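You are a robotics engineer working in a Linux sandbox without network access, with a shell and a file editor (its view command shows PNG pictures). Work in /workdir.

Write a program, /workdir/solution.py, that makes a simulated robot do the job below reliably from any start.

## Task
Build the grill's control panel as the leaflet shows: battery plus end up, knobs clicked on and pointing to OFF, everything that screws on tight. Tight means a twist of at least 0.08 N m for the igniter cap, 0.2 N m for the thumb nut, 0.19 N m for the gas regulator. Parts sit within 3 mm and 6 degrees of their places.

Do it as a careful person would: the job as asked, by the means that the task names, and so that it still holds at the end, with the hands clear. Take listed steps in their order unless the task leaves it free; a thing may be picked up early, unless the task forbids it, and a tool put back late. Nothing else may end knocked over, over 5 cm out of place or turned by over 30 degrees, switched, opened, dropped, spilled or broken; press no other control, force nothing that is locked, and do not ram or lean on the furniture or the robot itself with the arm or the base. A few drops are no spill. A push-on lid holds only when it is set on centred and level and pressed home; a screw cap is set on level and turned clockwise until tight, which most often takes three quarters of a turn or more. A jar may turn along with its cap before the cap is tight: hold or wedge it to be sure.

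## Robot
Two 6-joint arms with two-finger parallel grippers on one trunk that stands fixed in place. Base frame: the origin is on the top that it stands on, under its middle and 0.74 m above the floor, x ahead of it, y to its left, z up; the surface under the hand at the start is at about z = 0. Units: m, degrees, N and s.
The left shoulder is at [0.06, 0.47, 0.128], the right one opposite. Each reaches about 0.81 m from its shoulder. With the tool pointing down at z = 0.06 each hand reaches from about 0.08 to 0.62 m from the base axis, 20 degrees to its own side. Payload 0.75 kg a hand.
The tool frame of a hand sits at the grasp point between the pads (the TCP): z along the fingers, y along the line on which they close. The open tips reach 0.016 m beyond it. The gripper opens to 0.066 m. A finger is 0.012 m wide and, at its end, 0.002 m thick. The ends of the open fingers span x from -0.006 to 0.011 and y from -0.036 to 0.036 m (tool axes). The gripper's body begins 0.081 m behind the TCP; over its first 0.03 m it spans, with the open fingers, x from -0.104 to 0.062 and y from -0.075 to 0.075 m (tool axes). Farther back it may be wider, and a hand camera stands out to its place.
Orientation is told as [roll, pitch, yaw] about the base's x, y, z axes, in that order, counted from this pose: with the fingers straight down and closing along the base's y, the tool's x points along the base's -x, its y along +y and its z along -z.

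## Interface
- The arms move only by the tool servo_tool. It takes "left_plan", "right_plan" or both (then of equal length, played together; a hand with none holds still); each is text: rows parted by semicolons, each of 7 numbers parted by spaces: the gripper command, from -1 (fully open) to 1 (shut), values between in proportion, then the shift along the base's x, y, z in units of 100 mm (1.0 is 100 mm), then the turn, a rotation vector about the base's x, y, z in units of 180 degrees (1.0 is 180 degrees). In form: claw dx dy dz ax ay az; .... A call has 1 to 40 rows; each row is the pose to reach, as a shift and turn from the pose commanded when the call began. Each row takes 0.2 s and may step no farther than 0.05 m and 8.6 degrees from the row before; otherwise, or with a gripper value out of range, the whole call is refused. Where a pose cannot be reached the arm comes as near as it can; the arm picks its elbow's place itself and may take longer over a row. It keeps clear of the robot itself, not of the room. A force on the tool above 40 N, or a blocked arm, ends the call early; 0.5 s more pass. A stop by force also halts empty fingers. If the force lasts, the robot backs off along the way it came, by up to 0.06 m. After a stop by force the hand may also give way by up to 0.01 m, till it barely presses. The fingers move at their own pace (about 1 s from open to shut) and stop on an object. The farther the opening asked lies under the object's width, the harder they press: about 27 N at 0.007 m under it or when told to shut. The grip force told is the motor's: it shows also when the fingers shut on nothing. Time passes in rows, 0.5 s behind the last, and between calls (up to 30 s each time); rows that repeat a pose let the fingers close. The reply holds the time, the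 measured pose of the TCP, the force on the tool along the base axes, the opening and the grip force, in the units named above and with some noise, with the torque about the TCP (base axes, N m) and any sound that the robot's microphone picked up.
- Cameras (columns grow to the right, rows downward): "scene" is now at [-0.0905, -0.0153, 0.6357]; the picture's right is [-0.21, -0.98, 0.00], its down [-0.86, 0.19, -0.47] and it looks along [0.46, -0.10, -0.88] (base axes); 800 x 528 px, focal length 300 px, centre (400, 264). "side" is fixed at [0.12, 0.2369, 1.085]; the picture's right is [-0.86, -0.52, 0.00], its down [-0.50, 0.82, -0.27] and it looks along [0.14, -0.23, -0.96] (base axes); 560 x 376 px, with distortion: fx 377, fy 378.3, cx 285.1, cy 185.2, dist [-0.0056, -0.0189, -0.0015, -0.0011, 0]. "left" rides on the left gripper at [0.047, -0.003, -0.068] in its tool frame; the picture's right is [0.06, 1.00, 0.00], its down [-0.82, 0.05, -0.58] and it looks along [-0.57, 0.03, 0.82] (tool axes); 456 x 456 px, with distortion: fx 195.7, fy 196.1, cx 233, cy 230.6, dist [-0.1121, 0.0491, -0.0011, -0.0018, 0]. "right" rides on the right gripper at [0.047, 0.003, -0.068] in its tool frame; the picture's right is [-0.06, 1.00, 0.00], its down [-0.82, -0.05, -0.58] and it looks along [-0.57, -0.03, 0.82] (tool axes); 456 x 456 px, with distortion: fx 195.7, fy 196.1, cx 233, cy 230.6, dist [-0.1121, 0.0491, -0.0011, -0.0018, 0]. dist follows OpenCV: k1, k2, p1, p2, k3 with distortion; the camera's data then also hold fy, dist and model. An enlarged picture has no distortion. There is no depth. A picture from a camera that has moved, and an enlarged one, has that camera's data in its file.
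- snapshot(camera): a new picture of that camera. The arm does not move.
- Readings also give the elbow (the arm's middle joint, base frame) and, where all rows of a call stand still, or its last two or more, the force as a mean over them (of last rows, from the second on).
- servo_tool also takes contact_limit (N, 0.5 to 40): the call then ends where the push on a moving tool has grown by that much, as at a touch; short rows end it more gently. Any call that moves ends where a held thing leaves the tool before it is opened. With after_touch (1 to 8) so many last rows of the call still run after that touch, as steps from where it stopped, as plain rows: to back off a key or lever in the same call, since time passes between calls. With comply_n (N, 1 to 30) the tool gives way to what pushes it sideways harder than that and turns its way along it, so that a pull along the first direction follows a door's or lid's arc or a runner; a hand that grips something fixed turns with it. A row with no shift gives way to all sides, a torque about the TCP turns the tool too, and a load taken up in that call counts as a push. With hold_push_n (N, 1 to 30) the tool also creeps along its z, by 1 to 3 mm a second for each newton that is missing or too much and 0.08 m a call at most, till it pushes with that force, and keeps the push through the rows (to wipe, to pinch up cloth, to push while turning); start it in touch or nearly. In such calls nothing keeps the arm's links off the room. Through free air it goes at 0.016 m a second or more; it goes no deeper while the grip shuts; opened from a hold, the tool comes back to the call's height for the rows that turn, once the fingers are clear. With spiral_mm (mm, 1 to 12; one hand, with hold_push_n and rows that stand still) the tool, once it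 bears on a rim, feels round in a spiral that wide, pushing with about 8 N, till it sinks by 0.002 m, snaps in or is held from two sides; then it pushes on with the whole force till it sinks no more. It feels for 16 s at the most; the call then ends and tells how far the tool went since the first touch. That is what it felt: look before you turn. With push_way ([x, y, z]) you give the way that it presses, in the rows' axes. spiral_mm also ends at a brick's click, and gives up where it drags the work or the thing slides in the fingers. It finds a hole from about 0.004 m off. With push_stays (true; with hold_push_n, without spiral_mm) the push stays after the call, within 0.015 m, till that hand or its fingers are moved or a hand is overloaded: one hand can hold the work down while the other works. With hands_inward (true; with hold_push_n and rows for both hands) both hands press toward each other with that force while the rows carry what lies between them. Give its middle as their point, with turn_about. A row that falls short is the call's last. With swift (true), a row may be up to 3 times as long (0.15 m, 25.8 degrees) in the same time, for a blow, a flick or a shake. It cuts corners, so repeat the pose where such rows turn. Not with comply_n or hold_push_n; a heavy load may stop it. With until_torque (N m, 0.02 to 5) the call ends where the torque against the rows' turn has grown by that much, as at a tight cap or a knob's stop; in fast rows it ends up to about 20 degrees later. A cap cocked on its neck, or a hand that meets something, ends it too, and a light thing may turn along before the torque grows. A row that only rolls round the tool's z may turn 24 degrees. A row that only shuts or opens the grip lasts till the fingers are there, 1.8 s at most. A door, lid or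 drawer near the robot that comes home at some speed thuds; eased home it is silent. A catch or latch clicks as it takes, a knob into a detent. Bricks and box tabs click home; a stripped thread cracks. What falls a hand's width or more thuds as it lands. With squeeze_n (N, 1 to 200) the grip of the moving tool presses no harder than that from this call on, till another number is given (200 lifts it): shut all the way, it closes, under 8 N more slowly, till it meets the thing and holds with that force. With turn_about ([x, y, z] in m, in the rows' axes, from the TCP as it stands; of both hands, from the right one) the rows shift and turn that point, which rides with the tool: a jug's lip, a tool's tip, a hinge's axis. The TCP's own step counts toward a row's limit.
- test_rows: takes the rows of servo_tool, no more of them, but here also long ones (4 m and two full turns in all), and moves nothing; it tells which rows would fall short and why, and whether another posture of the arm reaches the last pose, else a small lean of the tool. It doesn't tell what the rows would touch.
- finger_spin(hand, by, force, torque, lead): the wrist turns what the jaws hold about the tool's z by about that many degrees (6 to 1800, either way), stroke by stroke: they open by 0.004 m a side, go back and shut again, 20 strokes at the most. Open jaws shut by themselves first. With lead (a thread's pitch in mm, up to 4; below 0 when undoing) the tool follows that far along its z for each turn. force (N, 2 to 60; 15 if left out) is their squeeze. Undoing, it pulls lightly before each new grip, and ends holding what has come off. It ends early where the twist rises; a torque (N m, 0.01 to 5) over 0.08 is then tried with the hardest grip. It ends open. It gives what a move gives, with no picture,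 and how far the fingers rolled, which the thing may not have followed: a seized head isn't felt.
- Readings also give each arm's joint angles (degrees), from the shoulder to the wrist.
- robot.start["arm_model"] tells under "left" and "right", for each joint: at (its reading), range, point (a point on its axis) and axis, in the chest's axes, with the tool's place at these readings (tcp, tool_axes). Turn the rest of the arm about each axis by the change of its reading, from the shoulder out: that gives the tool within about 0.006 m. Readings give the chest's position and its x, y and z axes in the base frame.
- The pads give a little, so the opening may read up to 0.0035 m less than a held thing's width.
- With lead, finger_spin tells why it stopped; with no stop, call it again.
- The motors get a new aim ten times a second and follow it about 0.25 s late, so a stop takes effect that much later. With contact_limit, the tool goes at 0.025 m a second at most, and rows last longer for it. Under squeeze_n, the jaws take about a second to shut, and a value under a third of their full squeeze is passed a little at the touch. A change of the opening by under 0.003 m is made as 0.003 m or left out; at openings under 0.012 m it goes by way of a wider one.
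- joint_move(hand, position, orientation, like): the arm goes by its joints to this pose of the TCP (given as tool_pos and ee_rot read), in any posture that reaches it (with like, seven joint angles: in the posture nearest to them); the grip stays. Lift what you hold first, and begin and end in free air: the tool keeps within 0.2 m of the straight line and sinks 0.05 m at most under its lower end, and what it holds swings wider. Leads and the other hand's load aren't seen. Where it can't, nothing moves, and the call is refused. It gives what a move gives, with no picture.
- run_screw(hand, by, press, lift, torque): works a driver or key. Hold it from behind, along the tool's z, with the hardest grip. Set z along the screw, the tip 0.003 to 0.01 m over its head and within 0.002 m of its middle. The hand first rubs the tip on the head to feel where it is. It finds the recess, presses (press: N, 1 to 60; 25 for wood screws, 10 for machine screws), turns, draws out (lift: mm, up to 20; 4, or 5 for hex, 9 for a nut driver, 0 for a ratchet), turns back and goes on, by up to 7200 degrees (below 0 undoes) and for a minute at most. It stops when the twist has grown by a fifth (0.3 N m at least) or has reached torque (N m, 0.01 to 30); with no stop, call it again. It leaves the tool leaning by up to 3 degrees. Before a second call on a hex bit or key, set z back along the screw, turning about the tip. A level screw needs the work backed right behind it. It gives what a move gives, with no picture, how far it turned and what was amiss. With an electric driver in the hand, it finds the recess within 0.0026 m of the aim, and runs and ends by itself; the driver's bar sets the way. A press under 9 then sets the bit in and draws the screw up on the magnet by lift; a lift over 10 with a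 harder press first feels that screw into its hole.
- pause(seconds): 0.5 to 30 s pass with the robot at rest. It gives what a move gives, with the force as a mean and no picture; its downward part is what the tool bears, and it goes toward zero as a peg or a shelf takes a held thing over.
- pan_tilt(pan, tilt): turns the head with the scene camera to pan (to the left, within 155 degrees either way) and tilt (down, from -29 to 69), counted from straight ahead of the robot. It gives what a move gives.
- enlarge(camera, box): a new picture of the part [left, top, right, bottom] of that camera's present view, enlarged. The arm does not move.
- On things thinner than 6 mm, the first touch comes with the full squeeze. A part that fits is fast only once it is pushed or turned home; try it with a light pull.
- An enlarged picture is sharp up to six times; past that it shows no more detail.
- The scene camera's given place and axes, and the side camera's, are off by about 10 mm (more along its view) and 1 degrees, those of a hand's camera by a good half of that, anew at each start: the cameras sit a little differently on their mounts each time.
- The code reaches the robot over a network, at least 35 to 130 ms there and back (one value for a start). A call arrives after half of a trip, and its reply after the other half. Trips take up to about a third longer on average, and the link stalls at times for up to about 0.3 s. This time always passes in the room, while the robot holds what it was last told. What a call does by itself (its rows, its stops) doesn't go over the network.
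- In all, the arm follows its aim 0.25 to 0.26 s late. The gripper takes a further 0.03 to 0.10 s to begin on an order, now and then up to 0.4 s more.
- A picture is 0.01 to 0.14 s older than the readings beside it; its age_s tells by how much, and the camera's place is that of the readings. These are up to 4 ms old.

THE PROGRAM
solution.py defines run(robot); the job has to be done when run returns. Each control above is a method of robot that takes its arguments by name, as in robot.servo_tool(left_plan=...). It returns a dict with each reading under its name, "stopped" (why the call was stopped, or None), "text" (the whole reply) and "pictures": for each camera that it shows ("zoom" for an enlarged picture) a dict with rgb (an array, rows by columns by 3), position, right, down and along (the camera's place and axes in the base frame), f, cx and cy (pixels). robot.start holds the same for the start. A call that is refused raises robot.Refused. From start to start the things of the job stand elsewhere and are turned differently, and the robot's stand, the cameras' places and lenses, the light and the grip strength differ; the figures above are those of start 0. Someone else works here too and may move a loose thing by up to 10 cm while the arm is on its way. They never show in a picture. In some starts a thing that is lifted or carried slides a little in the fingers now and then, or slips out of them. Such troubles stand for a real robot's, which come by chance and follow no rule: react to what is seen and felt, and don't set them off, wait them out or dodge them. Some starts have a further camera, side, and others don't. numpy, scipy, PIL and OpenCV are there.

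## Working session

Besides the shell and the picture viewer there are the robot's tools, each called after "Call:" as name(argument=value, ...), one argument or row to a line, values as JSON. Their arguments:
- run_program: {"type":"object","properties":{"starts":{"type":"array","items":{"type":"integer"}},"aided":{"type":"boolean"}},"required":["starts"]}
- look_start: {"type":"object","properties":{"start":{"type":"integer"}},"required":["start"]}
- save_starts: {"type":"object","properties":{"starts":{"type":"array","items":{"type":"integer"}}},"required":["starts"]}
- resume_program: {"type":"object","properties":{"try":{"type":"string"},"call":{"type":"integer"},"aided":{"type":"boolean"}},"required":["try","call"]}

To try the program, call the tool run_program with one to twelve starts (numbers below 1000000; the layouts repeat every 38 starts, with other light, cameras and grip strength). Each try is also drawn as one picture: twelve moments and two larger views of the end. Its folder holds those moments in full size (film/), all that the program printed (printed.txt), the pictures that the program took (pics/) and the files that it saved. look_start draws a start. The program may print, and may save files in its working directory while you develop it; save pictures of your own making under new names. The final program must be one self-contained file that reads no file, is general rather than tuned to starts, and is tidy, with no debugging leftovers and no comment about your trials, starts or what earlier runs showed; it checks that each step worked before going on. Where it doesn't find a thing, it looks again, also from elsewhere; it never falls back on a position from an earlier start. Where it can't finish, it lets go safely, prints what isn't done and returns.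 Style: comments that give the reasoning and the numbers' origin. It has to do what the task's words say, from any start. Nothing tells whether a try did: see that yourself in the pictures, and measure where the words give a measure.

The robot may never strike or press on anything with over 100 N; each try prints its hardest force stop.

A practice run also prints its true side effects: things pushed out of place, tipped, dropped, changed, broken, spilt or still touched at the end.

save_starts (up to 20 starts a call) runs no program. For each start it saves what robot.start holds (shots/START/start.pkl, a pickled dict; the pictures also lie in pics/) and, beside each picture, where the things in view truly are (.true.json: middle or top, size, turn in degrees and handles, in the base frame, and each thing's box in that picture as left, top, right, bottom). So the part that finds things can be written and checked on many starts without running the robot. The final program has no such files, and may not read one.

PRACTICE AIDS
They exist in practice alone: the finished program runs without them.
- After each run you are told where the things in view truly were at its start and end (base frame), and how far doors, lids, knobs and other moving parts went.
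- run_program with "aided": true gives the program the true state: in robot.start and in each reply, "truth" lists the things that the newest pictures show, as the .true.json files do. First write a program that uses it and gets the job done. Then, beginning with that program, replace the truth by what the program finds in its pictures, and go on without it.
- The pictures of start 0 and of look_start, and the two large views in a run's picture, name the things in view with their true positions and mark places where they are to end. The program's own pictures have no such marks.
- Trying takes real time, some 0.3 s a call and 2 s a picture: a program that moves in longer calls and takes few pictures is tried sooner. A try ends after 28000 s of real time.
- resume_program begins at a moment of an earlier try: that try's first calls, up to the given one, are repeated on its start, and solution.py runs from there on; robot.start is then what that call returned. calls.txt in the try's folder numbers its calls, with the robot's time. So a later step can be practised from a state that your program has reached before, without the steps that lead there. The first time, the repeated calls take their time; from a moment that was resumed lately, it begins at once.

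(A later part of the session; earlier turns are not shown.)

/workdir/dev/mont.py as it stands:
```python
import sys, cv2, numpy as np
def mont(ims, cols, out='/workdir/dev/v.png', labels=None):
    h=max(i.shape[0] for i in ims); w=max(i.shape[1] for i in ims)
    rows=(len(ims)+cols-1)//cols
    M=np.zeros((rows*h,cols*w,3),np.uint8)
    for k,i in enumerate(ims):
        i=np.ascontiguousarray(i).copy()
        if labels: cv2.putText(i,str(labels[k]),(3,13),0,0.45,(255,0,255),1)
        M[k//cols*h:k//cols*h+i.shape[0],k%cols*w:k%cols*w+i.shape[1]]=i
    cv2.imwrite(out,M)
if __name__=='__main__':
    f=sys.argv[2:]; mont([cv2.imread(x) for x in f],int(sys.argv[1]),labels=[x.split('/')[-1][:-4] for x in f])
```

```bash
cd /workdir && cat src/p2_things.py src/p4_bench.py src/p5_survey.py
```

```text
# ---------------------------------------------------------------------------------------------
# The things of the job. Sizes were measured by fitting these shapes to enlarged pictures. Each
# has its origin under its middle; the manifold's x runs to the igniter's end, its y away from the pipe.
# ---------------------------------------------------------------------------------------------

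STEMS, POCKET, STUDS, INLET = (-57, 5, 67), 133, (-110, 180), -173      # places along the manifold


def manifold_shape():
    shape = Shape(2).box((-200, 200), (-34, 34), (12, 20), "steel", 0.5)
    for span in ((-180, -150), (155, 185)):
        shape.box(span, (-55, 55), (0, 12), "black", 2)
    shape.box((-186, -160), (-27, 13), (20, 40), "black", 2)
    shape.turned([(5.8, 40), (5.8, 53), (5, 54), (0, 54)], "brass", at=(INLET, 0, 0))
    shape.turned([(5.5, -160), (5.5, 82.5), (0, 82.5)], "black", at=(0, -20.5, 25.5), axis=X)
    for x in STUDS:
        shape.box((x - 10, x + 10), (-18, 18), (20, 56), "steel", 0.7)
        shape.turned([(2.9, 56), (2.9, 70), (1.9, 71), (0, 71)], "steel", at=(x, 0, 0))

    def wall(x, inward, half, span, top, paint):
        section = [(0, 20), (3.2, 20), (3.2, top), (2.4, top), (0, top - 2.2)]
        shape.solid([(x, 0, z) - inward * (half + out) + np.cross(Z, inward) * end
                     for out, z in section for end in span], paint)

    for x, (long, wide, top, paint) in [(x, (12.8, 11.9, 33, "black")) for x in STEMS] + [
            (POCKET, (16.7, 13.7, 30.8, "steel"))]:
        for inward in (X, -X):
            wall(x, inward, long, (-wide - 3.2, wide + 3.2), top, paint)
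        wall(x, Y, wide, (-long, long), top, paint)
        for span in [(-long, -5.5), (5.5, long)] if paint == "black" else [(-long, long)]:
            wall(x, -Y, wide, span, top, paint)
    return shape


def valve_shape():
    shape = Shape(1).box((-11.57, 11.57), (-10.51, 10.51), (0, 25.68), "brass", 3 / 4)
    shape.solid([(6.88 * np.sin(a), 6.88 * np.cos(a), z) for a in np.radians(np.arange(0, 360, 60))
                 for z in (25.68, 29.84)], "brass")
    shape.turned([(3.39, 29.84), (3.39, 60.30), (2.05, 62), (0, 62)], "brass")
    return shape.turned([(4.39, 10.51), (4.39, 20.93), (1.88, 24.78), (0, 24.78)], "brass", at=(0, 0, 7.53), axis=Y)


def igniter_shape():
    shape = Shape(1).box((-16, 16), (-12.74, 12.74), (0, 9.99), "blue", 3 / 4)
    for side in (-1, 1):
        shape.box((side * 8.96, side * 16), (-12.74, 12.74), (0, 25.28), "blue", 3 / 4)
    return shape.turned([(10.28, 9.99), (10.28, 51.35), (8.56, 51.35), (7.75, 49.61)], "blue")


def panel_shape():
    shape = Shape(2)
    holes = [(-145, 3.5), (-92, 11.5), (-30, 11.5), (32, 11.5), (98, 11.5), (145, 3.5)]
    for x, radius in holes:
        around = np.linspace(0, 2 * np.pi, int(3 * radius))
        shape.line(np.c_[x + radius * np.cos(around), radius * np.sin(around), 14 + 0 * around], Z)
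    ends = [-162] + [x + side * radius for x, radius in holes for side in (-1, 1)] + [162]
    for span in zip(ends[::2], ends[1::2]):
        shape.block(corners(span, (-13, 13), (11, 14)))
    for side in (-1, 1):
        shape.block(corners((-162, 162), (side * 13, side * 29), (11, 14)))
        shape.block(corners((-162, 162), (side * 27, side * 29), (0, 14)))
        shape.line([(-162, side * 28.4, 14), (162, side * 28.4, 14)], Z)
        shape.line([(-162, side * 29, 0), (162, side * 29, 0)], side * Y)
        shape.line([(side * 162, -29, 14), (side * 162, 29, 14)], Z)
        shape.stripe((-150, 150), (side * 16, side * 16), 14, "red", edges=False)
    shape.line([(-128, -23.9, 14), (128, -23.9, 14)], Z)
    return shape.stripe((-125, 125), (-27.5, -24), 14, "white", edges=False)


def nut_shape():
    return Shape(1).turned([(0, 0), (8.48, 0), (8.48, 4.37), (12.16, 4.37), (12.16, 14.34), (4.00, 14.34),
                            (3.41, 13.81)], ["steel"] * 4 + ["white", "steel"])


def bezel_shape():
    return Shape(1).turned([(0, 0), (10.01, 0), (10.01, 5.86), (21.07, 5.86), (21.07, 13.90), (5.71, 13.90),
                            (5.31, 12.61)], ["steel"] * 4 + ["white", "steel"])


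def knob_shape():
    shape = Shape(1).turned([(0, 0), (16.85, 0), (16.85, 7.18), (0, 7.18)], "black")
    shape.box((-7.01, 7.01), (-16.38, 16.38), (5, 25.74), "black", 2.50)
    return shape.stripe((-1.70, 1.70), (1.87, 15.58), 25.74, "white")


def battery_shape():
    return Shape(1).turned([(0, 0), (6.86, 0), (6.86, 33.24), (6.86, 48.14), (2.27, 48.14), (2.27, 50), (0, 50)],
                           ["steel", "green", "steel", "white", "white", "white"])


def cap_shape():
    return Shape(1).turned([(0, 2.41), (14.40, 2.41), (14.40, 25.01), (8.96, 25.01), (8.96, 29), (0, 29)],
                           ["black", "black", "black", "red", "red"])


def regulator_shape():
    return Shape(1).turned([(0, 0), (12.01, 0), (12.01, 14.51), (23.01, 21.01), (23.01, 34.01), (12.41, 41.51),
                            (12.41, 53.51), (9.21, 53.51), (8.61, 51.51)],
                           ["brass", "brass", "steel", "steel", "steel", "brass", "brass", "brass"])


def stand_shape():
    shape = Shape(1).box((-20.01, 20.01), (-20.02, 20.02), (0, 4.01), "wood")
    return shape.turned([(11.01, 4.01), (11.01, 20.01), (8.01, 20.01), (7.51, 18.01)], "wood")


def leaflet_shape():
    """The leaflet leans back by 30 degrees; its origin is the middle of its foot."""
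    sheet = Shape(5).box((-210, 210), (0, 300), (-3, 0), "paper")
    for x in np.linspace(-201, 201, 5):
        sheet.line([(x, 9, 0), (x, 270, 0)], Z)
    for y in np.linspace(9, 270, 4):
        sheet.line([(-201, y, 0), (201, y, 0)], Z)
    return Shape().add(sheet, pose(turn=X * 60))


def robot_shape():
    """The head's post, which leans back, and the arms' bases."""
    shape = Shape(5).turned([(56, 0), (56, 12), (45, 12), (45, 45), (0, 45)], "black")
    shape.turned([(26, 0), (26, 300)], "black", axis=(-0.3, 0, 1))
    for y in (-470, 470):
        shape.turned([(108, 0), (108, 10), (72, 10), (72, 85), (50, 85), (50, 170), (0, 170)], "black", at=(60, y, 0))
        shape.box((-140, 0), (y - 60, y + 60), (0, 70), "black")
    return shape


@functools.lru_cache(maxsize=None)
def hand_shape(width):
    """The room that the hand takes up, in the tool's frame: fingers, rail, camera, bracket and wrist."""
    shape = Shape()
    rings = [((-2, 8), (0, 2), 16), ((-10, 14), (0, 12), -6), ((-25, 24), (6, 27), -50), ((-25, 24), (6, 28), -81)]
    rings = [corners(xs, ys, [z]) + Y * width / 2 for xs, ys, z in rings]
    for side in (-1, 1):
        shape.block(np.vstack(rings[:2]) * (1, side, 1))
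        shape.block(np.vstack(rings[1:]) * (1, side, 1))
    for spans in [((-38, 38), (-75, 75), (-81, -111)), ((45, 70), (-14, 14), (-55, -111)),
                  ((-104, 0), (-26, 26), (-83, -135)), ((-40, 40), (-40, 40), (-111, -235))]:
        shape.block(corners(*spans))
    return shape


@functools.lru_cache(maxsize=None)
def fingers_shape(width):
    """The edges of both fingers that the hand's camera sees, in the tool's frame, and what they hide."""
    shape = Shape(0.6)
    rim = np.array([(13.71, 13.95, -11.82), (8.03, 1.65, 16.23), (8.03, 0.05, 16.23), (-1.70, -0.07, 15.91),
                    (-25.59, 6.62, -49.48)])
    window = np.array([(4.83, 3.55, -17.74), (1.86, 1.82, -1.20), (-15.68, 6.72, -49.56)])
    root = np.array([(24, 6.7, -50), (24, 26, -50), (-24, 26, -50), (-1.7, 1.65, 16)])
    for side in (-1, 1):
        placed = [(points + Y * width / 2) * (1, side, 1) for points in (rim, window, root)]
        shape.line(placed[0], unit(X - Z)).line(placed[1], unit(X - Z))
        shape.block(np.vstack(placed))
    return shape


MANIFOLD, LEAFLET, ROBOT = manifold_shape(), leaflet_shape(), robot_shape()


class Kind:
    """A kind of part, and how it is handled.
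    period: the turn after which it looks the same (0 if round); seats: its places on the manifold;
    grips: (turn of the hand, width, height of the fingertips above its foot);
    mouth: how far above its place it first meets the work; onto: the part that it goes on, if any;
    torque: what is tight, if it screws on."""

    def __init__(self, name, shape, period, seats=(), grips=(), mouth=0.0, onto=None, torque=0.0, clicks=False):
        self.name, self.shape, self.period, self.grips = name, shape, period, grips
        self.seats = [pose((x, 0, z)) for x, z in seats]
        self.mouth, self.onto, self.torque, self.clicks = mouth, onto, torque, clicks
        self.height = shape.bounds()[:, 2].max()
        self.radius = np.linalg.norm(shape.cloud[:, :2], axis=1).max()
        self.turns = np.array([pose(turn=Z * yaw) for yaw in range(0, 360, period or 15)])


VALVE = Kind("valve", valve_shape(), 360, [(x, 20) for x in STEMS],
             [(90, 23.5, 16), (270, 23.5, 16), (0, 21.5, 16), (180, 21.5, 16)], 13)
IGNITER = Kind("igniter", igniter_shape(), 180, [(POCKET, 20)], [(yaw, 20.5, 32) for yaw in range(0, 360, 15)], 10)
PANEL = Kind("panel", panel_shape(), 360, [(35, 45)], [(0, 58, 3), (180, 58, 3)], 16)
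NUT = Kind("thumb nut", nut_shape(), 0, [(x, 59) for x in STUDS], [(0, 24.5, 5)], 12, torque=0.2)
BEZEL = Kind("bezel", bezel_shape(), 0, [(x, 53) for x in STEMS], [(0, 42, 7.5)], 30)
KNOB = Kind("knob", knob_shape(), 360, [(x, 67) for x in STEMS],
            [(90, 14, 11), (270, 14, 11), (0, 33, 11), (180, 33, 11)], 16, VALVE, clicks=True)
BATTERY = Kind("battery", battery_shape(), 0, [(POCKET, 30)], [(0, 14, 43)], 41, IGNITER)
CAP = Kind("igniter cap", cap_shape(), 0, [(POCKET, 59)], [(0, 29, 12)], 12, IGNITER, torque=0.08)
REGULATOR = Kind("regulator", regulator_shape(), 0, [(INLET, 40)], [(0, 46, 22)], 13, torque=0.19)
STAND = Kind("stand", stand_shape(), 90)
LEAFLET_ORDER = [VALVE, IGNITER, PANEL, NUT, BEZEL, KNOB, BATTERY, CAP, REGULATOR]
STEPS = [(kind, seat) for kind in LEAFLET_ORDER for seat in kind.seats]


class Thing:
    def __init__(self, kind, T):
        self.kind, self.T = kind, T


# ---------------------------------------------------------------------------------------------
# The bench: where the manifold is, and how far the arms and cameras are off
# ---------------------------------------------------------------------------------------------

# How far each joint may read off: these make up the 2 to 6 degrees that the tool is said to be off.
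JOINT_SPREAD = np.array([1.0, 0.7, 0.8, 2.2, 1.5, 3.0])


class Bench:
    def __init__(self, robot):
        self.robot = robot
        self.arms = [Arm(robot, side) for side in ("left", "right")]
        self.head = Head(robot)
        self.random = np.random.default_rng(0)
        self.manifold = self.leaflet = None
        self.loose = []                     # things on the table
        self.mounted = []                   # things on the manifold, with poses in its frame
        self.work = MANIFOLD                # the manifold with all that is on it

    def scenery(self, but=None):
        """Everything that stands about, as (shape, pose)."""
        return [(self.work, self.manifold), (LEAFLET, self.leaflet), (ROBOT, pose())] + [
            (thing.kind.shape, thing.T) for thing in self.loose if thing is not but]

    def spot_manifold(self):
        """Finds the manifold in a wide picture, however it is turned."""
        view = self.head.look(corners((150, 520), (-380, 420), [0]))
        guesses = [pose((330, y, 0), Z * yaw) for y in (-120, 20, 160) for yaw in range(0, 360, 3)]
        rough = locate(self.work, guesses, view, 130, (20, 20, 10, 1, 1, 5), tries=5)
        view = self.head.look(carry(rough.T, MANIFOLD.bounds(25)))
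        found = locate(self.work, [spun(rough.T, yaw) for yaw in (-2, 0, 2)], view, 25, (20, 20, 10, 1, 1, 5))
        if found.support < 0.45:
            raise Setback("the manifold is not to be seen")
        # The camera's height is off, the table's is not: slide the manifold along the line of sight onto it.
        self.manifold = pose(view.at_height(view.project(found.T[:3, 3]), 0), Z * yaw_of(found.T))
        return view, found.T

    def check_manifold(self):
        """Looks whether the manifold still stands where it stood, and follows it if not."""
        view = self.head.look(carry(self.manifold, self.work.bounds(40)))
        found = locate(self.work, [self.manifold], view, 6, (5, 5, 1, 0.2, 0.2, 1))
        if found.support < 0.5:
            self.spot_manifold()
        elif np.abs(gap(self.manifold, found.T)[[0, 1, 5]] * (1, 1, 3)).max() > 3:
            self.manifold = pose(found.T[:3, 3] * (1, 1, 0), Z * yaw_of(found.T))

    def spot_leaflet(self):
        view = self.head.look(carry(self.manifold, corners((-340, 340), (150, 450), (0, 270))))
        guesses = [self.manifold @ pose((x, 250, 0), Z * yaw) for x in (-100, 100) for yaw in range(-30, 31, 2)]
        self.leaflet = locate(LEAFLET, guesses, view, 120, (20, 20, 3, 1, 1, 4)).T

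    def viewpoints(self, arm):
        """Four poses well above the manifold that see much of it and differ in every joint."""
        along = carry(self.manifold, corners(np.linspace(-200, 200, 11), [0], [30]))
        chosen = []
        for wanted in [(0, 0, 190), (75, 20, 150), (-75, -10, 150), (0, -20, 140)]:
            roll, tilt, height = wanted
            options = []
            for x, y in itertools.product(range(-180, 181, 45), range(-120, 61, 30)):
                at = carry(self.manifold, (x, y, height))
                T = hand_pose(at, roll + yaw_of(self.manifold) + 90, tilt)
                if arm.leeway(T) > 8 and length((at - arm.shoulder)[:2]) > 260:
                    p = carry(inv(T @ arm.mount), along)
                    u, v = p[:, 0] / p[:, 2], p[:, 1] / p[:, 2]
                    seen = (p[:, 2] > 0) & (np.abs(u) < 0.9) & (v > -0.9) & ((v < -0.2) | (np.abs(u) < 0.3))
                    options.append(((seen / p[:, 2]).sum(), T))
            chosen += [max(options, key=lambda each: each[0])[1]] if options else []
        return chosen

    def calibrate(self):
        """Solves for both arms' joint errors and the manifold's place, from its pose in several pictures."""
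        for arm in self.arms:
            arm.run(arm.sweep(arm.tool, arm.rest))
            arm.find_camera()
        head_view, in_head_view = self.spot_manifold()
        spotted, sights = self.manifold, []
        spread = np.r_[JOINT_SPREAD, JOINT_SPREAD, 15, 15, 1.5]
        state, covariance = np.zeros(15), np.diag(spread ** 2)

        def manifold_at(x):
            return moved(spotted, np.r_[x[12:14], 0, 0, 0, x[14]])

        def camera_at(x, k, read):
            return self.arms[k].place(read + x[6 * k:6 * k + 6]) @ self.arms[k].mount

        def misses(x):
            # A sight is good to about 1 mm and a third of a degree.
            return np.concatenate([x / spread] + [
                gap(manifold_at(x) @ near, camera_at(x, k, read) @ seen @ near) * np.repeat((1, 3), 3)
                for k, read, seen, near in sights])

        for k, arm in enumerate(self.arms):
            count = len(sights)
            for T in self.viewpoints(arm):
                arm.run(arm.sweep(arm.tool, T))
                view = arm.look(carry(self.manifold, MANIFOLD.bounds(10)))
                guesses = [view.camera @ inv(camera_at(x, k, arm.read)) @ manifold_at(x)
                           for x in self.random.multivariate_normal(state, covariance, 40)]
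                found = locate(MANIFOLD, guesses, view, 30, (15, 15, 15, 5, 5, 5), [arm.fingers()], tries=4)
                if found.support < 0.55:
                    continue
                near = pose((np.clip(carry(inv(found.T), view.camera[:3, 3])[0], -150, 150), 0, 30))
                sights.append((k, arm.read, inv(view.camera) @ found.T, near))
                solved = least_squares(misses, state, loss="soft_l1", f_scale=2)
                state, covariance = solved.x, np.linalg.inv(solved.jac.T @ solved.jac)
                self.manifold = manifold_at(state)
                self.arms[0].error, self.arms[1].error = state[:6], state[6:12]
            arm.run(arm.sweep(arm.tool, arm.rest))
            if len(sights) < count + 2:
                raise Setback(f"the {arm.side} camera does not show the manifold clearly")
        self.head.find_camera(head_view, MANIFOLD, self.manifold, in_head_view)


# ---------------------------------------------------------------------------------------------
# Finding the loose things
# ---------------------------------------------------------------------------------------------

TABLE = corners((-30, 640), (-640, 640), [0])       # as much of the top as the arms can reach

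# The ranges of View.tint for each paint, counted from the table's tint, as measured on the parts.
PAINTS = {"brass": ((0.3, 0.1, -9), (9, 9, 9)), "red": ((0.15, -9, -9), (9, -0.2, 9)),
          "blue": ((-9, -0.25, -9), (-0.38, 0.02, 0)), "green": ((-0.3, 0.07, -9), (0.2, 9, -0.3)),
          "black": ((-0.45, -0.13, -9), (0.15, 0.07, -0.5)), "white": ((-0.5, -0.17, -0.25), (-0.1, 0.05, 9)),
          "steel": ((-0.5, -0.13, -0.9), (0.15, 0.06, 9)), "wood": ((0.2, -0.06, -1.3), (1.0, 0.17, 9))}


def paint_match(view, shape, T, wood, others=()):
    """How well the colours in the picture agree with the shape's (0 to 1); each paint counts alike."""
    points, normals = shape.faces[:, :3], shape.faces[:, 3:]
    index = np.flatnonzero((unit(carry(inv(T), view.camera[:3, 3]) - points) * normals).sum(1) > 0.3)
    index = index[view.unhidden(shape, T, points[index], others)]
    u, v = np.round(view.project(carry(T, points[index]))).astype(int).T
    tint, paint = view.tint[v, u] - wood, np.array(shape.paint)[index]
    shares = [((tint[paint == name] > low) & (tint[paint == name] < high)).all(1).mean()
              for name, (low, high) in PAINTS.items() if (paint == name).sum() >= 4]
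    return float(np.mean(shares)) if shares else 0.0


def table_mask(view):
    u, v = np.meshgrid(*map(np.arange, view.size))
    ground = view.at_height(np.dstack([u, v]), 0)
    ahead = (ground - view.camera[:3, 3]) @ view.camera[:3, 2] > 0
    return ahead & ((ground > TABLE.min(0)) & (ground < TABLE.max(0)))[..., :2].all(-1)


def blobs(view, wood, covered, least):
    """Patches of the table, largest first, that are not wood and that nothing known covers."""
    tint = view.tint - wood
    odd = ((np.abs(tint[..., 0]) > 0.15) | (np.abs(tint[..., 1]) > 0.09) | (tint[..., 2] < -0.85)) & ~covered
    scale = view.f / length(view.at_height(view.size / 2, 0) - view.camera[:3, 3])
    # The gaps between the planks are under 3 mm wide.
    odd = cv2.morphologyEx(odd.astype(np.uint8), cv2.MORPH_OPEN, np.ones((int(3 * scale) + 2,) * 2))
    count, labels, stats, _ = cv2.connectedComponentsWithStats(odd)
    order = 1 + np.argsort(-stats[1:, cv2.CC_STAT_AREA])
    return [labels == k for k in order if stats[k, cv2.CC_STAT_AREA] > least * scale ** 2]


def identify(view, blob, wood, others):
    """The kind and the pose that best explain a blob, with a score from 0 to 1."""
    pixels = np.argwhere(blob)[:, ::-1]
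    ground = view.at_height(pixels, 10)
    axis = np.linalg.eigh(np.cov(ground[:, :2].T))[1][:, 1]
    long = np.ptp(ground[:, :2] @ axis) > 170
    results = []
    for kind in [PANEL] if long else [each for each in LEAFLET_ORDER + [STAND] if each is not PANEL]:
        at = view.at_height(pixels.mean(0), kind.height / 2) * (1, 1, 0)
        if long:
            turns = [np.degrees(np.arctan2(axis[1], axis[0])) + np.arange(-6, 7, 2) + end for end in (0, 180)]
        else:
            turns = np.array_split(np.arange(0, kind.period or 1, 15), max(1, kind.period // 90))
        for yaws in turns:
            found = locate(kind.shape, [pose(at, Z * yaw) for yaw in yaws], view, 12 + kind.radius / 3,
                           (10, 10, 1.5, 0.7, 0.7, 10), others, tries=1)
            covers = (view.silhouette(kind.shape, found.T, 1.5) & blob).sum() / blob.sum()
            score = found.support * paint_match(view, kind.shape, found.T, wood, others) * covers ** 0.3
            results.append((score, Thing(kind, found.T)))
    return max(results, key=lambda each: each[0])


class Survey:
    """Takes stock of the table: each patch that nothing known explains is looked at closely."""

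    def __init__(self, bench):
        self.bench = bench

    def covered(self, view):
        """Pixels that are off the table or show something known."""
        shapes = self.bench.scenery() + [(arm.upper_arm(), pose()) for arm in self.bench.arms]
        return ~table_mask(view) | np.any([view.silhouette(shape, T, 5) for shape, T in shapes], axis=0)

    def scan(self, look, view, wood, least):
        bench, done = self.bench, np.zeros(view.rgb.shape[:2], bool)
        for _ in range(25):
            left = blobs(view, wood, self.covered(view) | done, least)
            if not left:
                break
            ground = view.at_height(np.argwhere(left[0])[:, ::-1], 10)
            close = look(corners(*zip(ground.min(0) - 35, ground.max(0) + 35)))
            u, v = np.clip(close.project(ground), 0, close.size - 1).astype(int).T
            blob = max(blobs(close, wood, self.covered(close), 40), key=lambda each: each[v, u].sum(), default=None)
            if blob is None or not blob[v, u].any():
                done |= left[0]
                continue
            score, thing = identify(close, blob, wood, [(shape, T, 1) for shape, T in bench.scenery()])
            if score > 0.42 and all(length((thing.T - other.T)[:3, 3]) > 12 for other in bench.loose):
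                bench.loose.append(thing)
                if (view.silhouette(thing.kind.shape, thing.T, 5) & left[0]).any():
                    continue
            done |= left[0]

    def run(self):
        head = self.bench.head
        self.bench.loose = []
        wide = head.look(TABLE * (1, 0.8, 1))
        wood = np.median(wide.tint[~self.covered(wide)], axis=0)
        # The panel is taken from the wide picture, where it lies whole; small things need closer ones.
        self.scan(head.look, wide, wood, 6000)
        for y, x in itertools.product((-640, -320, 0, 320), (-30, 305)):
            self.scan(head.look, head.look(corners((x, x + 335), (y, y + 320), (0, 30)), 0), wood, 70)
```

```bash
cd /workdir && cat src/p6_plan.py dev/e_nut.py dev/lg.sh dev/sv.py dev/cfg.json
```

```text
# ---------------------------------------------------------------------------------------------
# Planning: which hand, which grip, and by which way
# ---------------------------------------------------------------------------------------------

TRAVEL_HEIGHT = 115.0       # the finished work is under 100 mm high
RELAY = 60.0                # a grip that costs more is weighed against setting the part down between
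TILTS = sorted(range(-45, 46, 5), key=abs)


class Grip:
    """How a hand takes a part: G is the tool's pose in the part's frame."""

    def __init__(self, arm, kind, yaw, width, tip, tilt):
        self.arm, self.width, self.tilt = arm, width, tilt
        self.opening = min(width + 20, OPEN)
        turn = hand_pose((0, 0, 0), yaw, tilt)
        # The middle of the pads lies 3 mm off the roll axis; a part that is to spin belongs on the axis.
        pad = carry(turn, (1 if kind.torque and not tilt else 3, 0, 11))
        lowest = carry(turn, [(-2, 0, 16), (8, 0, 16)])[:, 2].min()
        self.G = shifted(turn, (-pad[0], -pad[1], tip - lowest))
        self.clear = kind.height - tip + 8      # the rise that takes the fingers off the part
        self.cost = tilt ** 2 / 40


def clearance(cloud, T, shapes):
    """How near the shapes, given in the frame T, come to the cloud's points."""
    least = 30.0
    for shape in shapes:
        box = carry(T, shape.bounds(least))
        near = np.all([(axis > low) & (axis < high) for axis, low, high in zip(cloud.T, box.min(0), box.max(0))], 0)
        if near.any():
            least = min(least, shape.distance(carry(inv(T), cloud[near])).min())
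    return least


def lowest_point(T, shapes):
    return min(carry(T, np.vstack(shape.hulls))[:, 2].min() for shape in shapes)


def strain(arm, poses, rise):
    """A cost for working near the joints' limits, at the poses and on the way down to them."""
    leeway = np.minimum(arm.leeway(poses), arm.leeway(pose(Z * rise) @ poses))
    return np.where(leeway > 2, 60 / np.maximum(leeway, 2), np.inf)


class Planner:
    def __init__(self, bench):
        self.bench = bench
        self.refused = []           # hand poses that the robot could not take

    def cloud(self, but=None):
        return np.asfortranarray(np.vstack([carry(T, shape.cloud) for shape, T in self.bench.scenery(but)]))

    def best_turn(self, grip, parts, rise, opening, cloud):
        """Of a part's like poses, the one at which the hand works with most ease: (cost, pose)."""
        tools = parts @ grip.G
        strains = strain(grip.arm, tools, rise)
        hand = hand_shape(round(opening))
        best = np.inf, None
        for k in np.argsort(strains):
            if strains[k] >= best[0]:
                break
            if any(length(gap(tools[k], T)) < 25 for T in self.refused):
                continue
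            over_table = carry(tools[k], np.vstack(hand.hulls[4:]))[:, 2].min() - 8
            room = min(over_table, *(clearance(cloud, shifted(tools[k], Z * up), [hand]) for up in (0, rise)))
            if room > 1 and strains[k] + 40 / room < best[0]:
                best = strains[k] + 40 / room, parts[k]
        return best

    def plan(self, thing, seat):
        """(cost, grip, the part's pose to take it at, the pose to bring it to, whether that is its seat)."""
        kind, cloud = thing.kind, self.cloud(but=thing)
        starts, ends, plans = {}, {}, []
        for tilt, arm, (yaw, width, tip) in itertools.product(TILTS, self.bench.arms, kind.grips):
            grip = Grip(arm, kind, yaw, width, tip, tilt)
            if any(cost < min(2 * grip.cost + 8, RELAY) for cost, *_ in plans):
                break
            start = self.best_turn(grip, thing.T @ kind.turns, grip.clear, grip.opening, cloud)
            end = (np.inf, None) if kind.torque and tilt else self.best_turn(
                grip, self.bench.manifold @ seat @ kind.turns, kind.mouth + 10, width + 10, cloud)
            plans.append((2 * grip.cost + start[0] + end[0], grip, start[1], end[1], True))
            for options, (cost, T) in ((starts, start), (ends, end)):
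                if cost + grip.cost < options.get((arm, tilt), [np.inf])[0]:
                    options[arm, tilt] = cost + grip.cost, grip, T
        best = min(plans, key=lambda each: each[0])
        if best[0] > RELAY and starts and ends:
            best = min([best] + self.relays(kind, list(starts.values()), list(ends.values()), cloud),
                       key=lambda each: each[0])
        return best

    def relays(self, kind, starts, ends, cloud):
        """Plans that set the part down on a free place, from where another grip can mount it."""
        floor = np.full((160, 280), 255, np.uint8)      # 5 mm cells
        origin = np.array([-50, -700])
        cells = np.round((cloud[cloud[:, 2] < TRAVEL_HEIGHT, :2] - origin) / 5).astype(int)
        floor[tuple(np.clip(cells, 0, np.array(floor.shape) - 1).T)] = 0
        free = 5 * cv2.distanceTransform(floor, cv2.DIST_L2, 5)
        spots = np.array([pose((x, y, 0)) for x in range(140, 541, 20) for y in range(-420, 421, 20)])
        spots = spots[:, None] @ np.array([pose(turn=Z * yaw) for yaw in range(0, 360, 15)])
        foot = kind.shape.cloud[::len(kind.shape.cloud) // 80 + 1]
        cells = np.round((spots[..., :2, :2] @ foot[:, :2].T + spots[..., :2, 3:] - origin[:, None]) / 5).astype(int)
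        room = free[np.clip(cells[..., 0, :], 0, 159), np.clip(cells[..., 1, :], 0, 279)].min(-1)
        usable = room > 10
        if not usable.any():
            return []
        choices = []
        for options in (starts, ends):
            costs = np.full((len(options), *usable.shape), np.inf)
            for row, (cost, grip, _) in zip(costs, options):
                row[usable] = cost + grip.cost + strain(grip.arm, spots[usable] @ grip.G, grip.clear)
            choices.append(costs if kind.period else costs.min(2, keepdims=True))
        bound = choices[0].min(0) + choices[1].min(0) + 400 / np.maximum(room if kind.period else room[:, :1], 1)
        plans = []
        for spot, yaw in zip(*np.unravel_index(np.argsort(bound, axis=None)[:40], bound.shape)):
            legs = []
            for options, costs in zip((starts, ends), choices):
                cost, grip, T = options[np.argmin(costs[:, spot, yaw])]
                ease, there = self.best_turn(grip, spots[spot, yaw] @ kind.turns, grip.clear, grip.opening, cloud)
                legs.append((cost + grip.cost + ease, grip, T, there))
            if np.isfinite(bound[spot, yaw]):
                plans.append((legs[0][0] + legs[1][0] + 400 / room[spot, yaw], *legs[0][1:], False))
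        return plans

    def rise(self, arm, T, shapes):
        """Poses from T straight up to the travel height."""
        poses = [T]
        while lowest_point(poses[-1], shapes) < TRAVEL_HEIGHT:
            poses.append(arm.within_reach(shifted(T, Z * 4 * len(poses))))
        return poses

    def route(self, arm, start, goal, load=None, but=None):
        """Joint readings that lead up, over and down to the goal, clear of everything."""
        shapes = [hand_shape(round(arm.width))] + ([load] if load else [])
        up, down = self.rise(arm, start, shapes), self.rise(arm, goal, shapes)[::-1]
        ends = arm.joints(np.array([up[-1], down[0]]))
        # Where the direct way is not clear, the hand turns over the open middle of its own side.
        inward = np.sign(-arm.shoulder[1])
        middle = [arm.place((45 * inward, 0, 90, 0, 90, roll)) for roll in ends[:, 5]]
        middle = [pose(T[:3, 3] * (1, 1, 0) + 220 * Z, T[:3, :3]) for T in middle]
        cloud, routes = self.cloud(but), []
        for vias in ([], middle[:1], middle[1:], middle):
            stops = [up[-1], *vias, down[0]]
            over = np.vstack([arm.sweep(a, b) for a, b in zip(stops, stops[1:])])
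            poses = arm.place(over[::2] + arm.error)
            room = min(min(clearance(cloud, T, shapes), lowest_point(T, shapes) - 80) for T in poses)
            routes.append((room, over))
            if room > 14:
                break
        room, over = max(routes, key=lambda each: each[0])
        if room < 2:
            raise Setback(f"there is no clear way for the {arm.side} arm")
        return np.vstack([arm.readings_for(np.array(up)), over, arm.readings_for(np.array(down))])
import pickle
def run(robot):
    np.set_printoptions(precision=1,suppress=True,linewidth=200)
    S=pickle.load(open('/workdir/runs/021_start0/state6.pkl','rb'))
    class R:
        start=S['start']
        def __getattr__(s,n): return getattr(robot,n)
    a=Arm(R(),'left'); a.__dict__.update(S['arms'][0]); a.take(robot.start); a.claw=1.0; sag,play=a.slack(a.read); a.lag=sag
    def show(tag):
        t=[t for t in a.reply['truth'] if t['name']=='thumb nut' and t['centre'][1]>0][0]; m=[t for t in a.reply['truth'] if t['name']=='gas manifold']
        print(tag,a.tool[:3,3],'w',round(a.width,1),np.array(a.reply['left_ft_force']),a.reply['left_torque'][2],t['centre'][:2],t['foot_top_z'][0],t['yaw'],t['tilt'],m and m[0]['centre'][:2],m and m[0]['yaw'],a.reply.get('sound',''))
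    show('0'); T=a.tool
    a.claw=0.0; here=a.tool; here[:2,3]=(327.2,89.2)
    def trial(tag,dx,dz,roll,n=5,step=4):
        a.roll(roll); T=a.tool; T[:3,3]=here[:3,3]+T[:3,0]*dx+Z*dz; a.go(T,within=.7); a.grip(0); p=a.tool; tq=[]; ys=[]
        for k in range(n):
            a.roll(a.read[5]+a.lag[5]+step,turn=1); tq.append(a.reply['left_torque'][2]); ys.append([t for t in a.reply['truth'] if t['name']=='thumb nut' and t['centre'][1]>0][0]['yaw'])
        print(tag,(p[:3,3]-here[:3,3])@p[:3,:3],'w',round(a.width,1),'F',a.squeeze,tq,ys,'walk',gap(p,a.tool)[:3]@p[:3,:3]); a.relax(); a.grip(33)
    trial('same',0,0,0); trial('same',0,0,47); trial('deep',0,-4,10); trial('deep x-3',-3,-4,-30); trial('x-3',-3,0,20); trial('x+2',2,0,-20); trial('shallow',-2,4,0)
    T=a.tool; T[:3,3]=here[:3,3]; a.go(T,within=.7); a.grip(0)
    for k in range(2):
        a.take(robot.finger_spin(hand='left',by=60,force=30,torque=0.4,lead=1)); show('spin'); print([l for l in a.reply['text'].splitlines() if not l.startswith(('left_','right_','chest','head','time_s','truth'))])
#!/bin/bash
# lg.sh RUNPREFIX [from] [to] : the log without the single fits
awk -v a=${2:-0} -v b=${3:-99999} '{n=substr($1,2)+0} /^\[/{on=(n>=a&&n<=b)} on' /workdir/runs/$1*/log.txt | grep -Ev "${V:- v[0-9]+ | c [lr] }" | grep -v SURVEY | sed 's/  */ /g' | cut -c1-${W:-330}
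# sv.py RUN cols n1 n2 ... : overlay pictures of logged fits
import sys,pickle,glob,cv2,numpy as np
sys.path.insert(0,'/workdir/dev')
from mont import mont
run=glob.glob(f'/workdir/runs/{sys.argv[1]}*')[0]; ims=[]; lab=[]
for n in sys.argv[3:]:
    raw=n.endswith('r'); n=n.rstrip('r')
    im=cv2.imread(f'{run}/views/{n}.jpg'); d=pickle.load(open(f'{run}/views/{n}.pkl','rb'))
    if not raw:
        for a,ok in zip(d['px'],d['ok']): cv2.circle(im,(int(a[0]*16),int(a[1]*16)),9,(0,255,0) if ok else (255,0,255),-1,cv2.LINE_AA,4)
    ims.append(im); lab.append(f"{n} {d['who']} {d['sup']:.2f}")
mont(ims,int(sys.argv[2]),labels=lab)
{"resume":"/workdir/runs/017_start0/state5.pkl"}
```

```bash
cd /workdir && cat src/p1_shape.py
```

```text
# ---------------------------------------------------------------------------------------------
# Shapes: what a thing looks like from any side
# ---------------------------------------------------------------------------------------------

class Shape:
    """A rigid thing made of convex solids and turned profiles, kept as points along its edges
    (to fit it to a picture), points on its faces (for its colours) and planes (for what it hides)."""

    def __init__(self, step=1.5):
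        self.step = step
        self.edges = np.zeros((0, 13))      # point, direction, normals of both faces, rounding
        self.walls = np.zeros((0, 16))      # point on the axis, axes (3 x 3), radius, normal (r, z), side
        self.faces = np.zeros((0, 6))       # point, normal
        self.paint = []                     # colour name of each face point
        self.solids = []                    # planes of each convex solid
        self.hulls = []                     # and its corners

    def _along(self, a, b, step=None):
        n = int(length(b - a) / (step or self.step) + 0.731)
        return a + (b - a) * ((np.arange(n) + 0.5) / max(n, 1))[:, None]

    def _edge(self, p, t, n1, n2, rounding=0.0):
        rows = np.empty((len(p), 13))
        rows[:, :3], rows[:, 3:6], rows[:, 6:9], rows[:, 9:12], rows[:, 12] = p, t, n1, n2, rounding
        self.edges = np.vstack([self.edges, rows])

    def _face(self, p, n, paint):
        self.faces = np.vstack([self.faces, np.hstack([p, np.broadcast_to(n, p.shape)])])
        self.paint += [paint] * len(p)

    def block(self, corners):
        """A convex solid that hides what is behind it and shows no edges of its own."""
        planes = ConvexHull(corners).equations
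        self.solids.append(planes[np.sort(np.unique(planes.round(3) + 0.0, axis=0, return_index=True)[1])])
        self.hulls.append(np.asarray(corners, float))
        return self.solids[-1]

    def solid(self, corners, paint, rounding=0.0):
        """The convex hull of the corners, grown by the rounding."""
        corners = np.array(corners, float)
        planes = self.block(corners)
        on = np.abs(corners @ planes[:, :3].T + planes[:, 3]) < 0.02
        for i, j in itertools.combinations(range(len(corners)), 2):
            sides = planes[on[i] & on[j], :3]
            if len(sides) == 2 and sides[0] @ sides[1] < 0.95:
                sides = sides[np.argsort(sides @ (1.0, 2.1, 4.3))]
                self._edge(self._along(corners[i], corners[j]), unit(corners[j] - corners[i]), *sides, rounding)
        for plane, ring in zip(planes, on.T):
            n, rim = plane[:3], corners[ring]
            u = unit(rim[1] - rim[0])
            uv = np.array([u, np.cross(n, u)])
            flat = (rim - rim[0]) @ uv.T
            grid = [self._along(lo[None], hi[None], 2 * self.step)[:, 0] for lo, hi in zip(flat.min(0), flat.max(0))]
            p = rim[0] + np.reshape(list(itertools.product(*grid)), (-1, 2)) @ uv
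            self._face(p[(p @ planes[:, :3].T + planes[:, 3]).max(1) < 0.05] + n * rounding, n, paint)
        planes[:, 3] -= 0.7 * rounding
        return self

    def box(self, xs, ys, zs, paint, rounding=0.0):
        spans = [(min(s) + rounding, max(s) - rounding) for s in (xs, ys, zs)]
        return self.solid(list(itertools.product(*spans)), paint, rounding)

    def turned(self, profile, paint, at=(0, 0, 0), axis=Z, hides=True):
        """A profile of (radius, height) points, listed up the outside, turned about an axis."""
        profile = np.array(profile, float)
        frame = pose(at, swing(Z, axis))
        R = frame[:3, :3]
        way = unit(np.diff(profile, axis=0))
        normals = np.c_[way[:, 1], -way[:, 0]]

        def ring(radius, step):
            a = np.linspace(0, 2 * np.pi, max(8, int(2 * np.pi * radius / step)), endpoint=False)
            return np.c_[np.cos(a), np.sin(a), 0 * a]

        for (r, h), before, after in zip(profile[1:-1], normals[:-1], normals[1:]):
            out = ring(r, self.step)
            self._edge(carry(frame, out * r + Z * h), np.cross(Z, out) @ R.T,
                       *[(out * n[0] + Z * n[1]) @ R.T for n in (before, after)])
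        paints = [paint] * len(way) if isinstance(paint, str) else paint
        for a, b, n, name in zip(profile[:-1], profile[1:], normals, paints):
            for r, h in self._along(a, b, 2 * self.step):
                out = ring(r, 2 * self.step)
                self._face(carry(frame, out * r + Z * h), (out * n[0] + Z * n[1]) @ R.T, name)
            if n[0] > 0.05:
                rows = [np.r_[carry(frame, Z * h), R.T.ravel(), r, n, side]
                        for r, h in self._along(a, b) for side in (-1, 1)]
                self.walls = np.vstack([self.walls] + rows)
                if hides:
                    out = ring(2.0, 1.0)
                    self.block(carry(frame, np.vstack([out * r + Z * h for r, h in (a, b)])))
        return self

    def line(self, points, normal):
        """A drawn outline that shows from the normal's side."""
        points = np.array(points, float)
        for a, b in zip(points[:-1], points[1:]):
            self._edge(self._along(a, b), unit(b - a), normal, normal)
        return self

    def stripe(self, xs, ys, z, paint, edges=True):
        """A stripe on a top face."""
        (x0, x1), (y0, y1) = xs, ys
        inset = (x1 - x0 > y1 - y0) * np.array([0, (y1 - y0) / 2, 0]) + (x1 - x0 <= y1 - y0) * X * (x1 - x0) / 2
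        self._face(self._along((x0, y0, z) + inset, (x1, y1, z) - inset), Z, paint)
        return self.line([(x0, y0, z), (x1, y0, z), (x1, y1, z), (x0, y1, z), (x0, y0, z)], Z) if edges else self

    def add(self, other, T):
        """Takes in another shape that stands at pose T."""
        def placed(rows, vectors):
            rows = rows.copy()
            for k in range(0, 3 * vectors, 3):
                rows[:, k:k + 3] = rows[:, k:k + 3] @ T[:3, :3].T + (T[:3, 3] if k == 0 else 0)
            return rows

        self.edges = np.vstack([self.edges, placed(other.edges, 4)])
        self.walls = np.vstack([self.walls, placed(other.walls, 4)])
        self.faces = np.vstack([self.faces, placed(other.faces, 2)])
        self.hulls = self.hulls + [carry(T, hull) for hull in other.hulls]
        self.paint = self.paint + other.paint
        self.solids = self.solids + [planes @ inv(T) for planes in other.solids]
        return self

    def bounds(self, margin=0.0):
        """The corners of the box around it."""
        points = np.vstack(self.hulls)
        return corners(*zip(points.min(0) - margin, points.max(0) + margin))

    def cloud(self):
        """Points all over it, about 5 mm apart."""
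        points = np.vstack(self.hulls + [self.edges[:, :3], self.faces[:, :3]])
        return points[np.unique(np.round(points / 5), axis=0, return_index=True)[1]]

    def distance(self, points):
        """How far each point lies outside, at the least."""
        return np.min([(planes[:, :3] @ points.T + planes[:, 3:]).max(0) for planes in self.solids], axis=0)

    def outline(self, eye):
        """Points and directions of the edges that face an eye, and which of them these are."""
        p, t, n1, n2, rounding = np.split(self.edges, [3, 6, 9, 12], axis=1)
        to_eye = unit(eye - p)
        f1, f2 = (n1 * to_eye).sum(1), (n2 * to_eye).sum(1)
        # A rounded edge shows where its surface turns away from the eye, or else at its middle.
        limb = unit(np.cross(t, to_eye))
        limb *= np.sign((limb * (n1 + n2)).sum(1))[:, None]
        crease = np.minimum(f1, f2) > 0
        p = p + rounding * np.where(crease[:, None], unit(n1 + n2), limb)
        shows = (np.maximum(f1, f2) > 0) & ~(crease & (rounding[:, 0] > 0.9))
        # A turned wall shows where it is seen edge on.
        centre, ex, ey, ez, r, nr, nz, side = np.split(self.walls, [3, 6, 9, 12, 13, 14, 15], axis=1)
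        cx, cy, cz = (((eye - centre) * e).sum(1, keepdims=True) for e in (ex, ey, ez))
        cosine = (r - nz * cz / nr) / np.maximum(np.hypot(cx, cy), 1e-6)
        a = np.arctan2(cy, cx) + side * np.arccos(np.clip(cosine, -1, 1))
        out = np.cos(a) * ex + np.sin(a) * ey
        return (np.vstack([p, centre + r * out]), np.vstack([t, nr * ez - nz * out]),
                np.r_[shows, np.abs(cosine[:, 0]) < 0.98])

    def hides(self, eye, points, margin=-0.25):
        """Which points lie behind one of the solids, these grown by the margin."""
        hidden = np.zeros(len(points), bool)
        rays = (points - eye).T
        for planes in self.solids:
            height = (planes[:, :3] @ eye + planes[:, 3] - margin)[:, None]
            rate = planes[:, :3] @ rays
            cut = -height / np.where(rate == 0, 1e-9, rate)
            enter = np.where(rate < 0, cut, 0).max(0)
            leave = np.where(rate >= 0, cut, 1).min(0)
            hidden |= enter < leave
        return hidden


# ---------------------------------------------------------------------------------------------
# Pictures, and fitting a shape to them
# ---------------------------------------------------------------------------------------------

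SHRINK = 3      # searches run on a grid this many pixels wide


class View:
    """An enlarged (hence undistorted) picture with its camera's pose."""

    def __init__(self, picture, camera):
        self.rgb = np.asarray(picture["rgb"])
        self.smooth = cv2.GaussianBlur(self.rgb.astype(np.float32), (0, 0), 0.9)
        self.camera = camera
        self.f = float(picture["f"])
        self.centre = np.array([picture["cx"], picture["cy"]], float) - 0.5
        self.size = np.array(self.rgb.shape[1::-1])

    def edge_field(self):
        """The direction of the edge at each place of a coarse grid, as a vector at twice its angle."""
        small = cv2.resize(self.smooth, None, fx=1 / SHRINK, fy=1 / SHRINK, interpolation=cv2.INTER_AREA)
        gx, gy = (cv2.Sobel(small, cv2.CV_32F, *d) / 8 for d in ((1, 0), (0, 1)))
        strength = (gx * gx + gy * gy).sum(2) + 40.0
        return np.dstack([(gx * gx - gy * gy).sum(2), 2 * (gx * gy).sum(2)]) / strength[..., None]

    def tint(self):
        """Red over blue, green over both, and brightness, as logarithms: a colour cast only shifts them."""
        r, g, b = np.moveaxis(np.log(self.smooth + 6), -1, 0)
        return np.dstack([r - b, g - (r + b) / 2, (r + g + b) / 3])

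    def project(self, points):
        p = carry(inv(self.camera), points)
        return self.centre + self.f * p[..., :2] / np.maximum(p[..., 2:], 1.0)

    def at_height(self, pixels, z):
        rays = (np.asarray(pixels) - self.centre) / self.f @ self.camera[:3, :2].T + self.camera[:3, 2]
        return self.camera[:3, 3] + rays * (z - self.camera[2, 3]) / rays[..., 2:]

    def silhouette(self, shape, T, margin=0.0):
        """The pixels that a shape at pose T covers, grown by a margin in millimetres."""
        mask = np.zeros(self.rgb.shape[:2], np.uint8)
        for hull in shape.hulls:
            points = carry(T, hull)
            depth = carry(inv(self.camera), points)[:, 2]
            if depth.min() > 20:
                rim = cv2.convexHull(np.round(np.clip(self.project(points), -2e4, 2e4)).astype(np.int32))
                cv2.fillConvexPoly(mask, rim, 1)
                cv2.polylines(mask, [rim], True, 1, 1 + int(2 * margin * self.f / depth.mean()))
        return mask > 0

    def covers(self, pixels, border=2):
        return ((pixels > border) & (pixels < self.size - 1 - border)).all(-1)

    def unhidden(self, shape, T, points, others):
        """Which points of a shape at pose T are in the picture and behind nothing."""
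        eye = self.camera[:3, 3]
        world = carry(T, points)
        index = np.flatnonzero(self.covers(self.project(world)))
        index = index[~shape.hides(carry(inv(T), eye), points[index])]
        for other, where, margin in others:
            back = inv(where)
            index = index[~other.hides(carry(back, eye), carry(back, world[index]), margin)]
        return index

    def outline(self, shape, T, others=()):
        """The visible edge points of a shape at pose T, and their directions, in its own frame."""
        p, t, shows = shape.outline(carry(inv(T), self.camera[:3, 3]))
        index = np.flatnonzero(shows)
        index = index[self.unhidden(shape, T, p[index], others)]
        return p[index], t[index], index

    def across(self, T, p, t):
        """Pixels of edge points, and the direction across the edge at each."""
        pixels = self.project(carry(T, p))
        along = unit(self.project(carry(T, p + 0.1 * t)) - pixels)
        return pixels, np.c_[-along[:, 1], along[:, 0]]

    def find_edges(self, pixels, normals, reach):
        """For each pixel, how far along its normal a colour step lies, and how clear it is (0 to 1)."""
        steps = np.arange(-int(reach) - 3, int(reach) + 4, dtype=float)
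        line = pixels[:, None] + steps[:, None] * normals[:, None]
        profile = 0
        for aside in (-2, 0, 2):
            grid = (line + aside * normals[:, None, ::-1] * (1, -1)).astype(np.float32)
            profile = profile + cv2.remap(self.smooth, grid, None, cv2.INTER_LINEAR, borderMode=cv2.BORDER_REPLICATE)
        slope = np.linalg.norm(profile[:, 2:] - profile[:, :-2], axis=2) / 6
        before, here, after = slope[:, :-2], slope[:, 1:-1], slope[:, 2:]
        offset = steps[2:-2] + np.clip(0.5 * (before - after) / np.minimum(before - 2 * here + after, -1e-6), -0.5, 0.5)
        # Grain gives slopes of about 1.5 grey levels a pixel; true edges give 5 to 100.
        clear = np.where((here >= before) & (here > after), here ** 2 / (here ** 2 + 30.0), 0) * (here > 2.0)
        best = np.argmax(clear * here ** 0.3 * np.exp(-(offset / reach) ** 2), axis=1)
        rows = np.arange(len(pixels))
        return offset[rows, best], clear[rows, best]


class Fit:
    """A fitted pose; support is the share of the expected edges that were found at it."""

    def __init__(self, T, support, count, information):
        self.T, self.support, self.count, self.information = T, support, count, information


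def fit(shape, T, views, spread, others=(), reaches=(12, 8, 5, 3, 2.5, 2), expected=None):
    """Moves a shape from pose T until its edges lie on those of the pictures (Gauss-Newton).
    spread tells how far each shift and turn, in the outer axes, may lie from the expected pose."""
    expected = T if expected is None else expected
    prior = np.diag(1 / np.square(np.array(spread, float)))
    information, support, count = prior, 0.0, 0
    for reach in reaches:
        rows, misses, weights = [], [], []
        for view, part in zip(views, shape if isinstance(shape, list) else itertools.repeat(shape)):
            p, t, _ = view.outline(part, T, others)
            if len(p) == 0:
                continue
            pixels, normals = view.across(T, p, t)
            offset, clear = view.find_edges(pixels, normals, reach)
            world = carry(T, p)
            q = carry(inv(view.camera), world)
            pull = np.c_[normals, -(normals * q[:, :2]).sum(1) / q[:, 2]] * view.f / q[:, 2:]
            pull = pull @ view.camera[:3, :3].T
            rows.append(np.c_[pull, np.radians(np.cross(world - T[:3, 3], pull))])
            misses.append(offset)
            weights.append(clear)
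        if not rows:
            return Fit(T, 0.0, 0, prior)
        J, miss, clear = np.vstack(rows), np.concatenate(misses), np.concatenate(weights)
        step, drift = np.zeros(6), gap(expected, T)
        for scale in np.geomspace(reach, max(reach / 4, 0.8), 5):
            # Neighbouring points err alike, so each counts as if it were good to about 2 pixels.
            weight = clear / (1 + ((miss - J @ step) / scale) ** 2) ** 2 / 4
            information = J.T @ (J * weight[:, None]) + prior
            step = np.linalg.solve(information, J.T @ (weight * miss) - prior @ drift)
        T = moved(T, step)
        support, count = float(np.mean(np.minimum(2 * clear, 1) * (np.abs(miss - J @ step) < 1.6))), len(miss)
    return Fit(T, support, count, information)


def search(shape, T, view, reach, others=()):
    """Slides a shape's outline over a picture, by up to reach millimetres. Returns how well the
    edge directions agree at the best place (0 to 1), and the pose moved there."""
    p, t, _ = view.outline(shape, T, others)
    if len(p) < 10:
        return 0.0, T
    pixels, n = view.across(T, p, t)
    middle = carry(T, p.mean(0))
    cells = np.round((pixels + 0.5) / SHRINK - 0.5).astype(int)
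    low, high = cells.min(0), cells.max(0) + 1
    pad = int(min(reach * view.f / length(middle - view.camera[:3, 3]), 400) / SHRINK) + 1
    pattern = np.zeros((*(high - low)[::-1], 2), np.float32)
    np.add.at(pattern, tuple((cells - low).T[::-1]), np.c_[n[:, 0] ** 2 - n[:, 1] ** 2, 2 * n[:, 0] * n[:, 1]])
    field = np.pad(view.edge_field, ((pad, pad + 1), (pad, pad + 1), (0, 0)))
    score = cv2.matchTemplate(field[low[1]:high[1] + 2 * pad, low[0]:high[0] + 2 * pad], pattern, cv2.TM_CCORR)
    _, best, _, at = cv2.minMaxLoc(score)
    there = view.at_height(view.project(middle) + (np.array(at) - pad) * SHRINK, middle[2])
    return best / len(p), shifted(T, there - middle)


def locate(shape, guesses, view, reach, spread, others=(), tries=3):
    """The best fit near any of the guessed poses."""
    found = sorted((search(shape, T, view, reach, others) for T in guesses), key=lambda each: -each[0])
    # A far shift changes the perspective, so the search is made once more from where it ended.
    starts = [search(shape, T, view, reach / 4, others)[1] for _, T in found[:tries]]
    return max((fit(shape, T, [view], spread, others) for T in starts), key=lambda each: each.support)
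```

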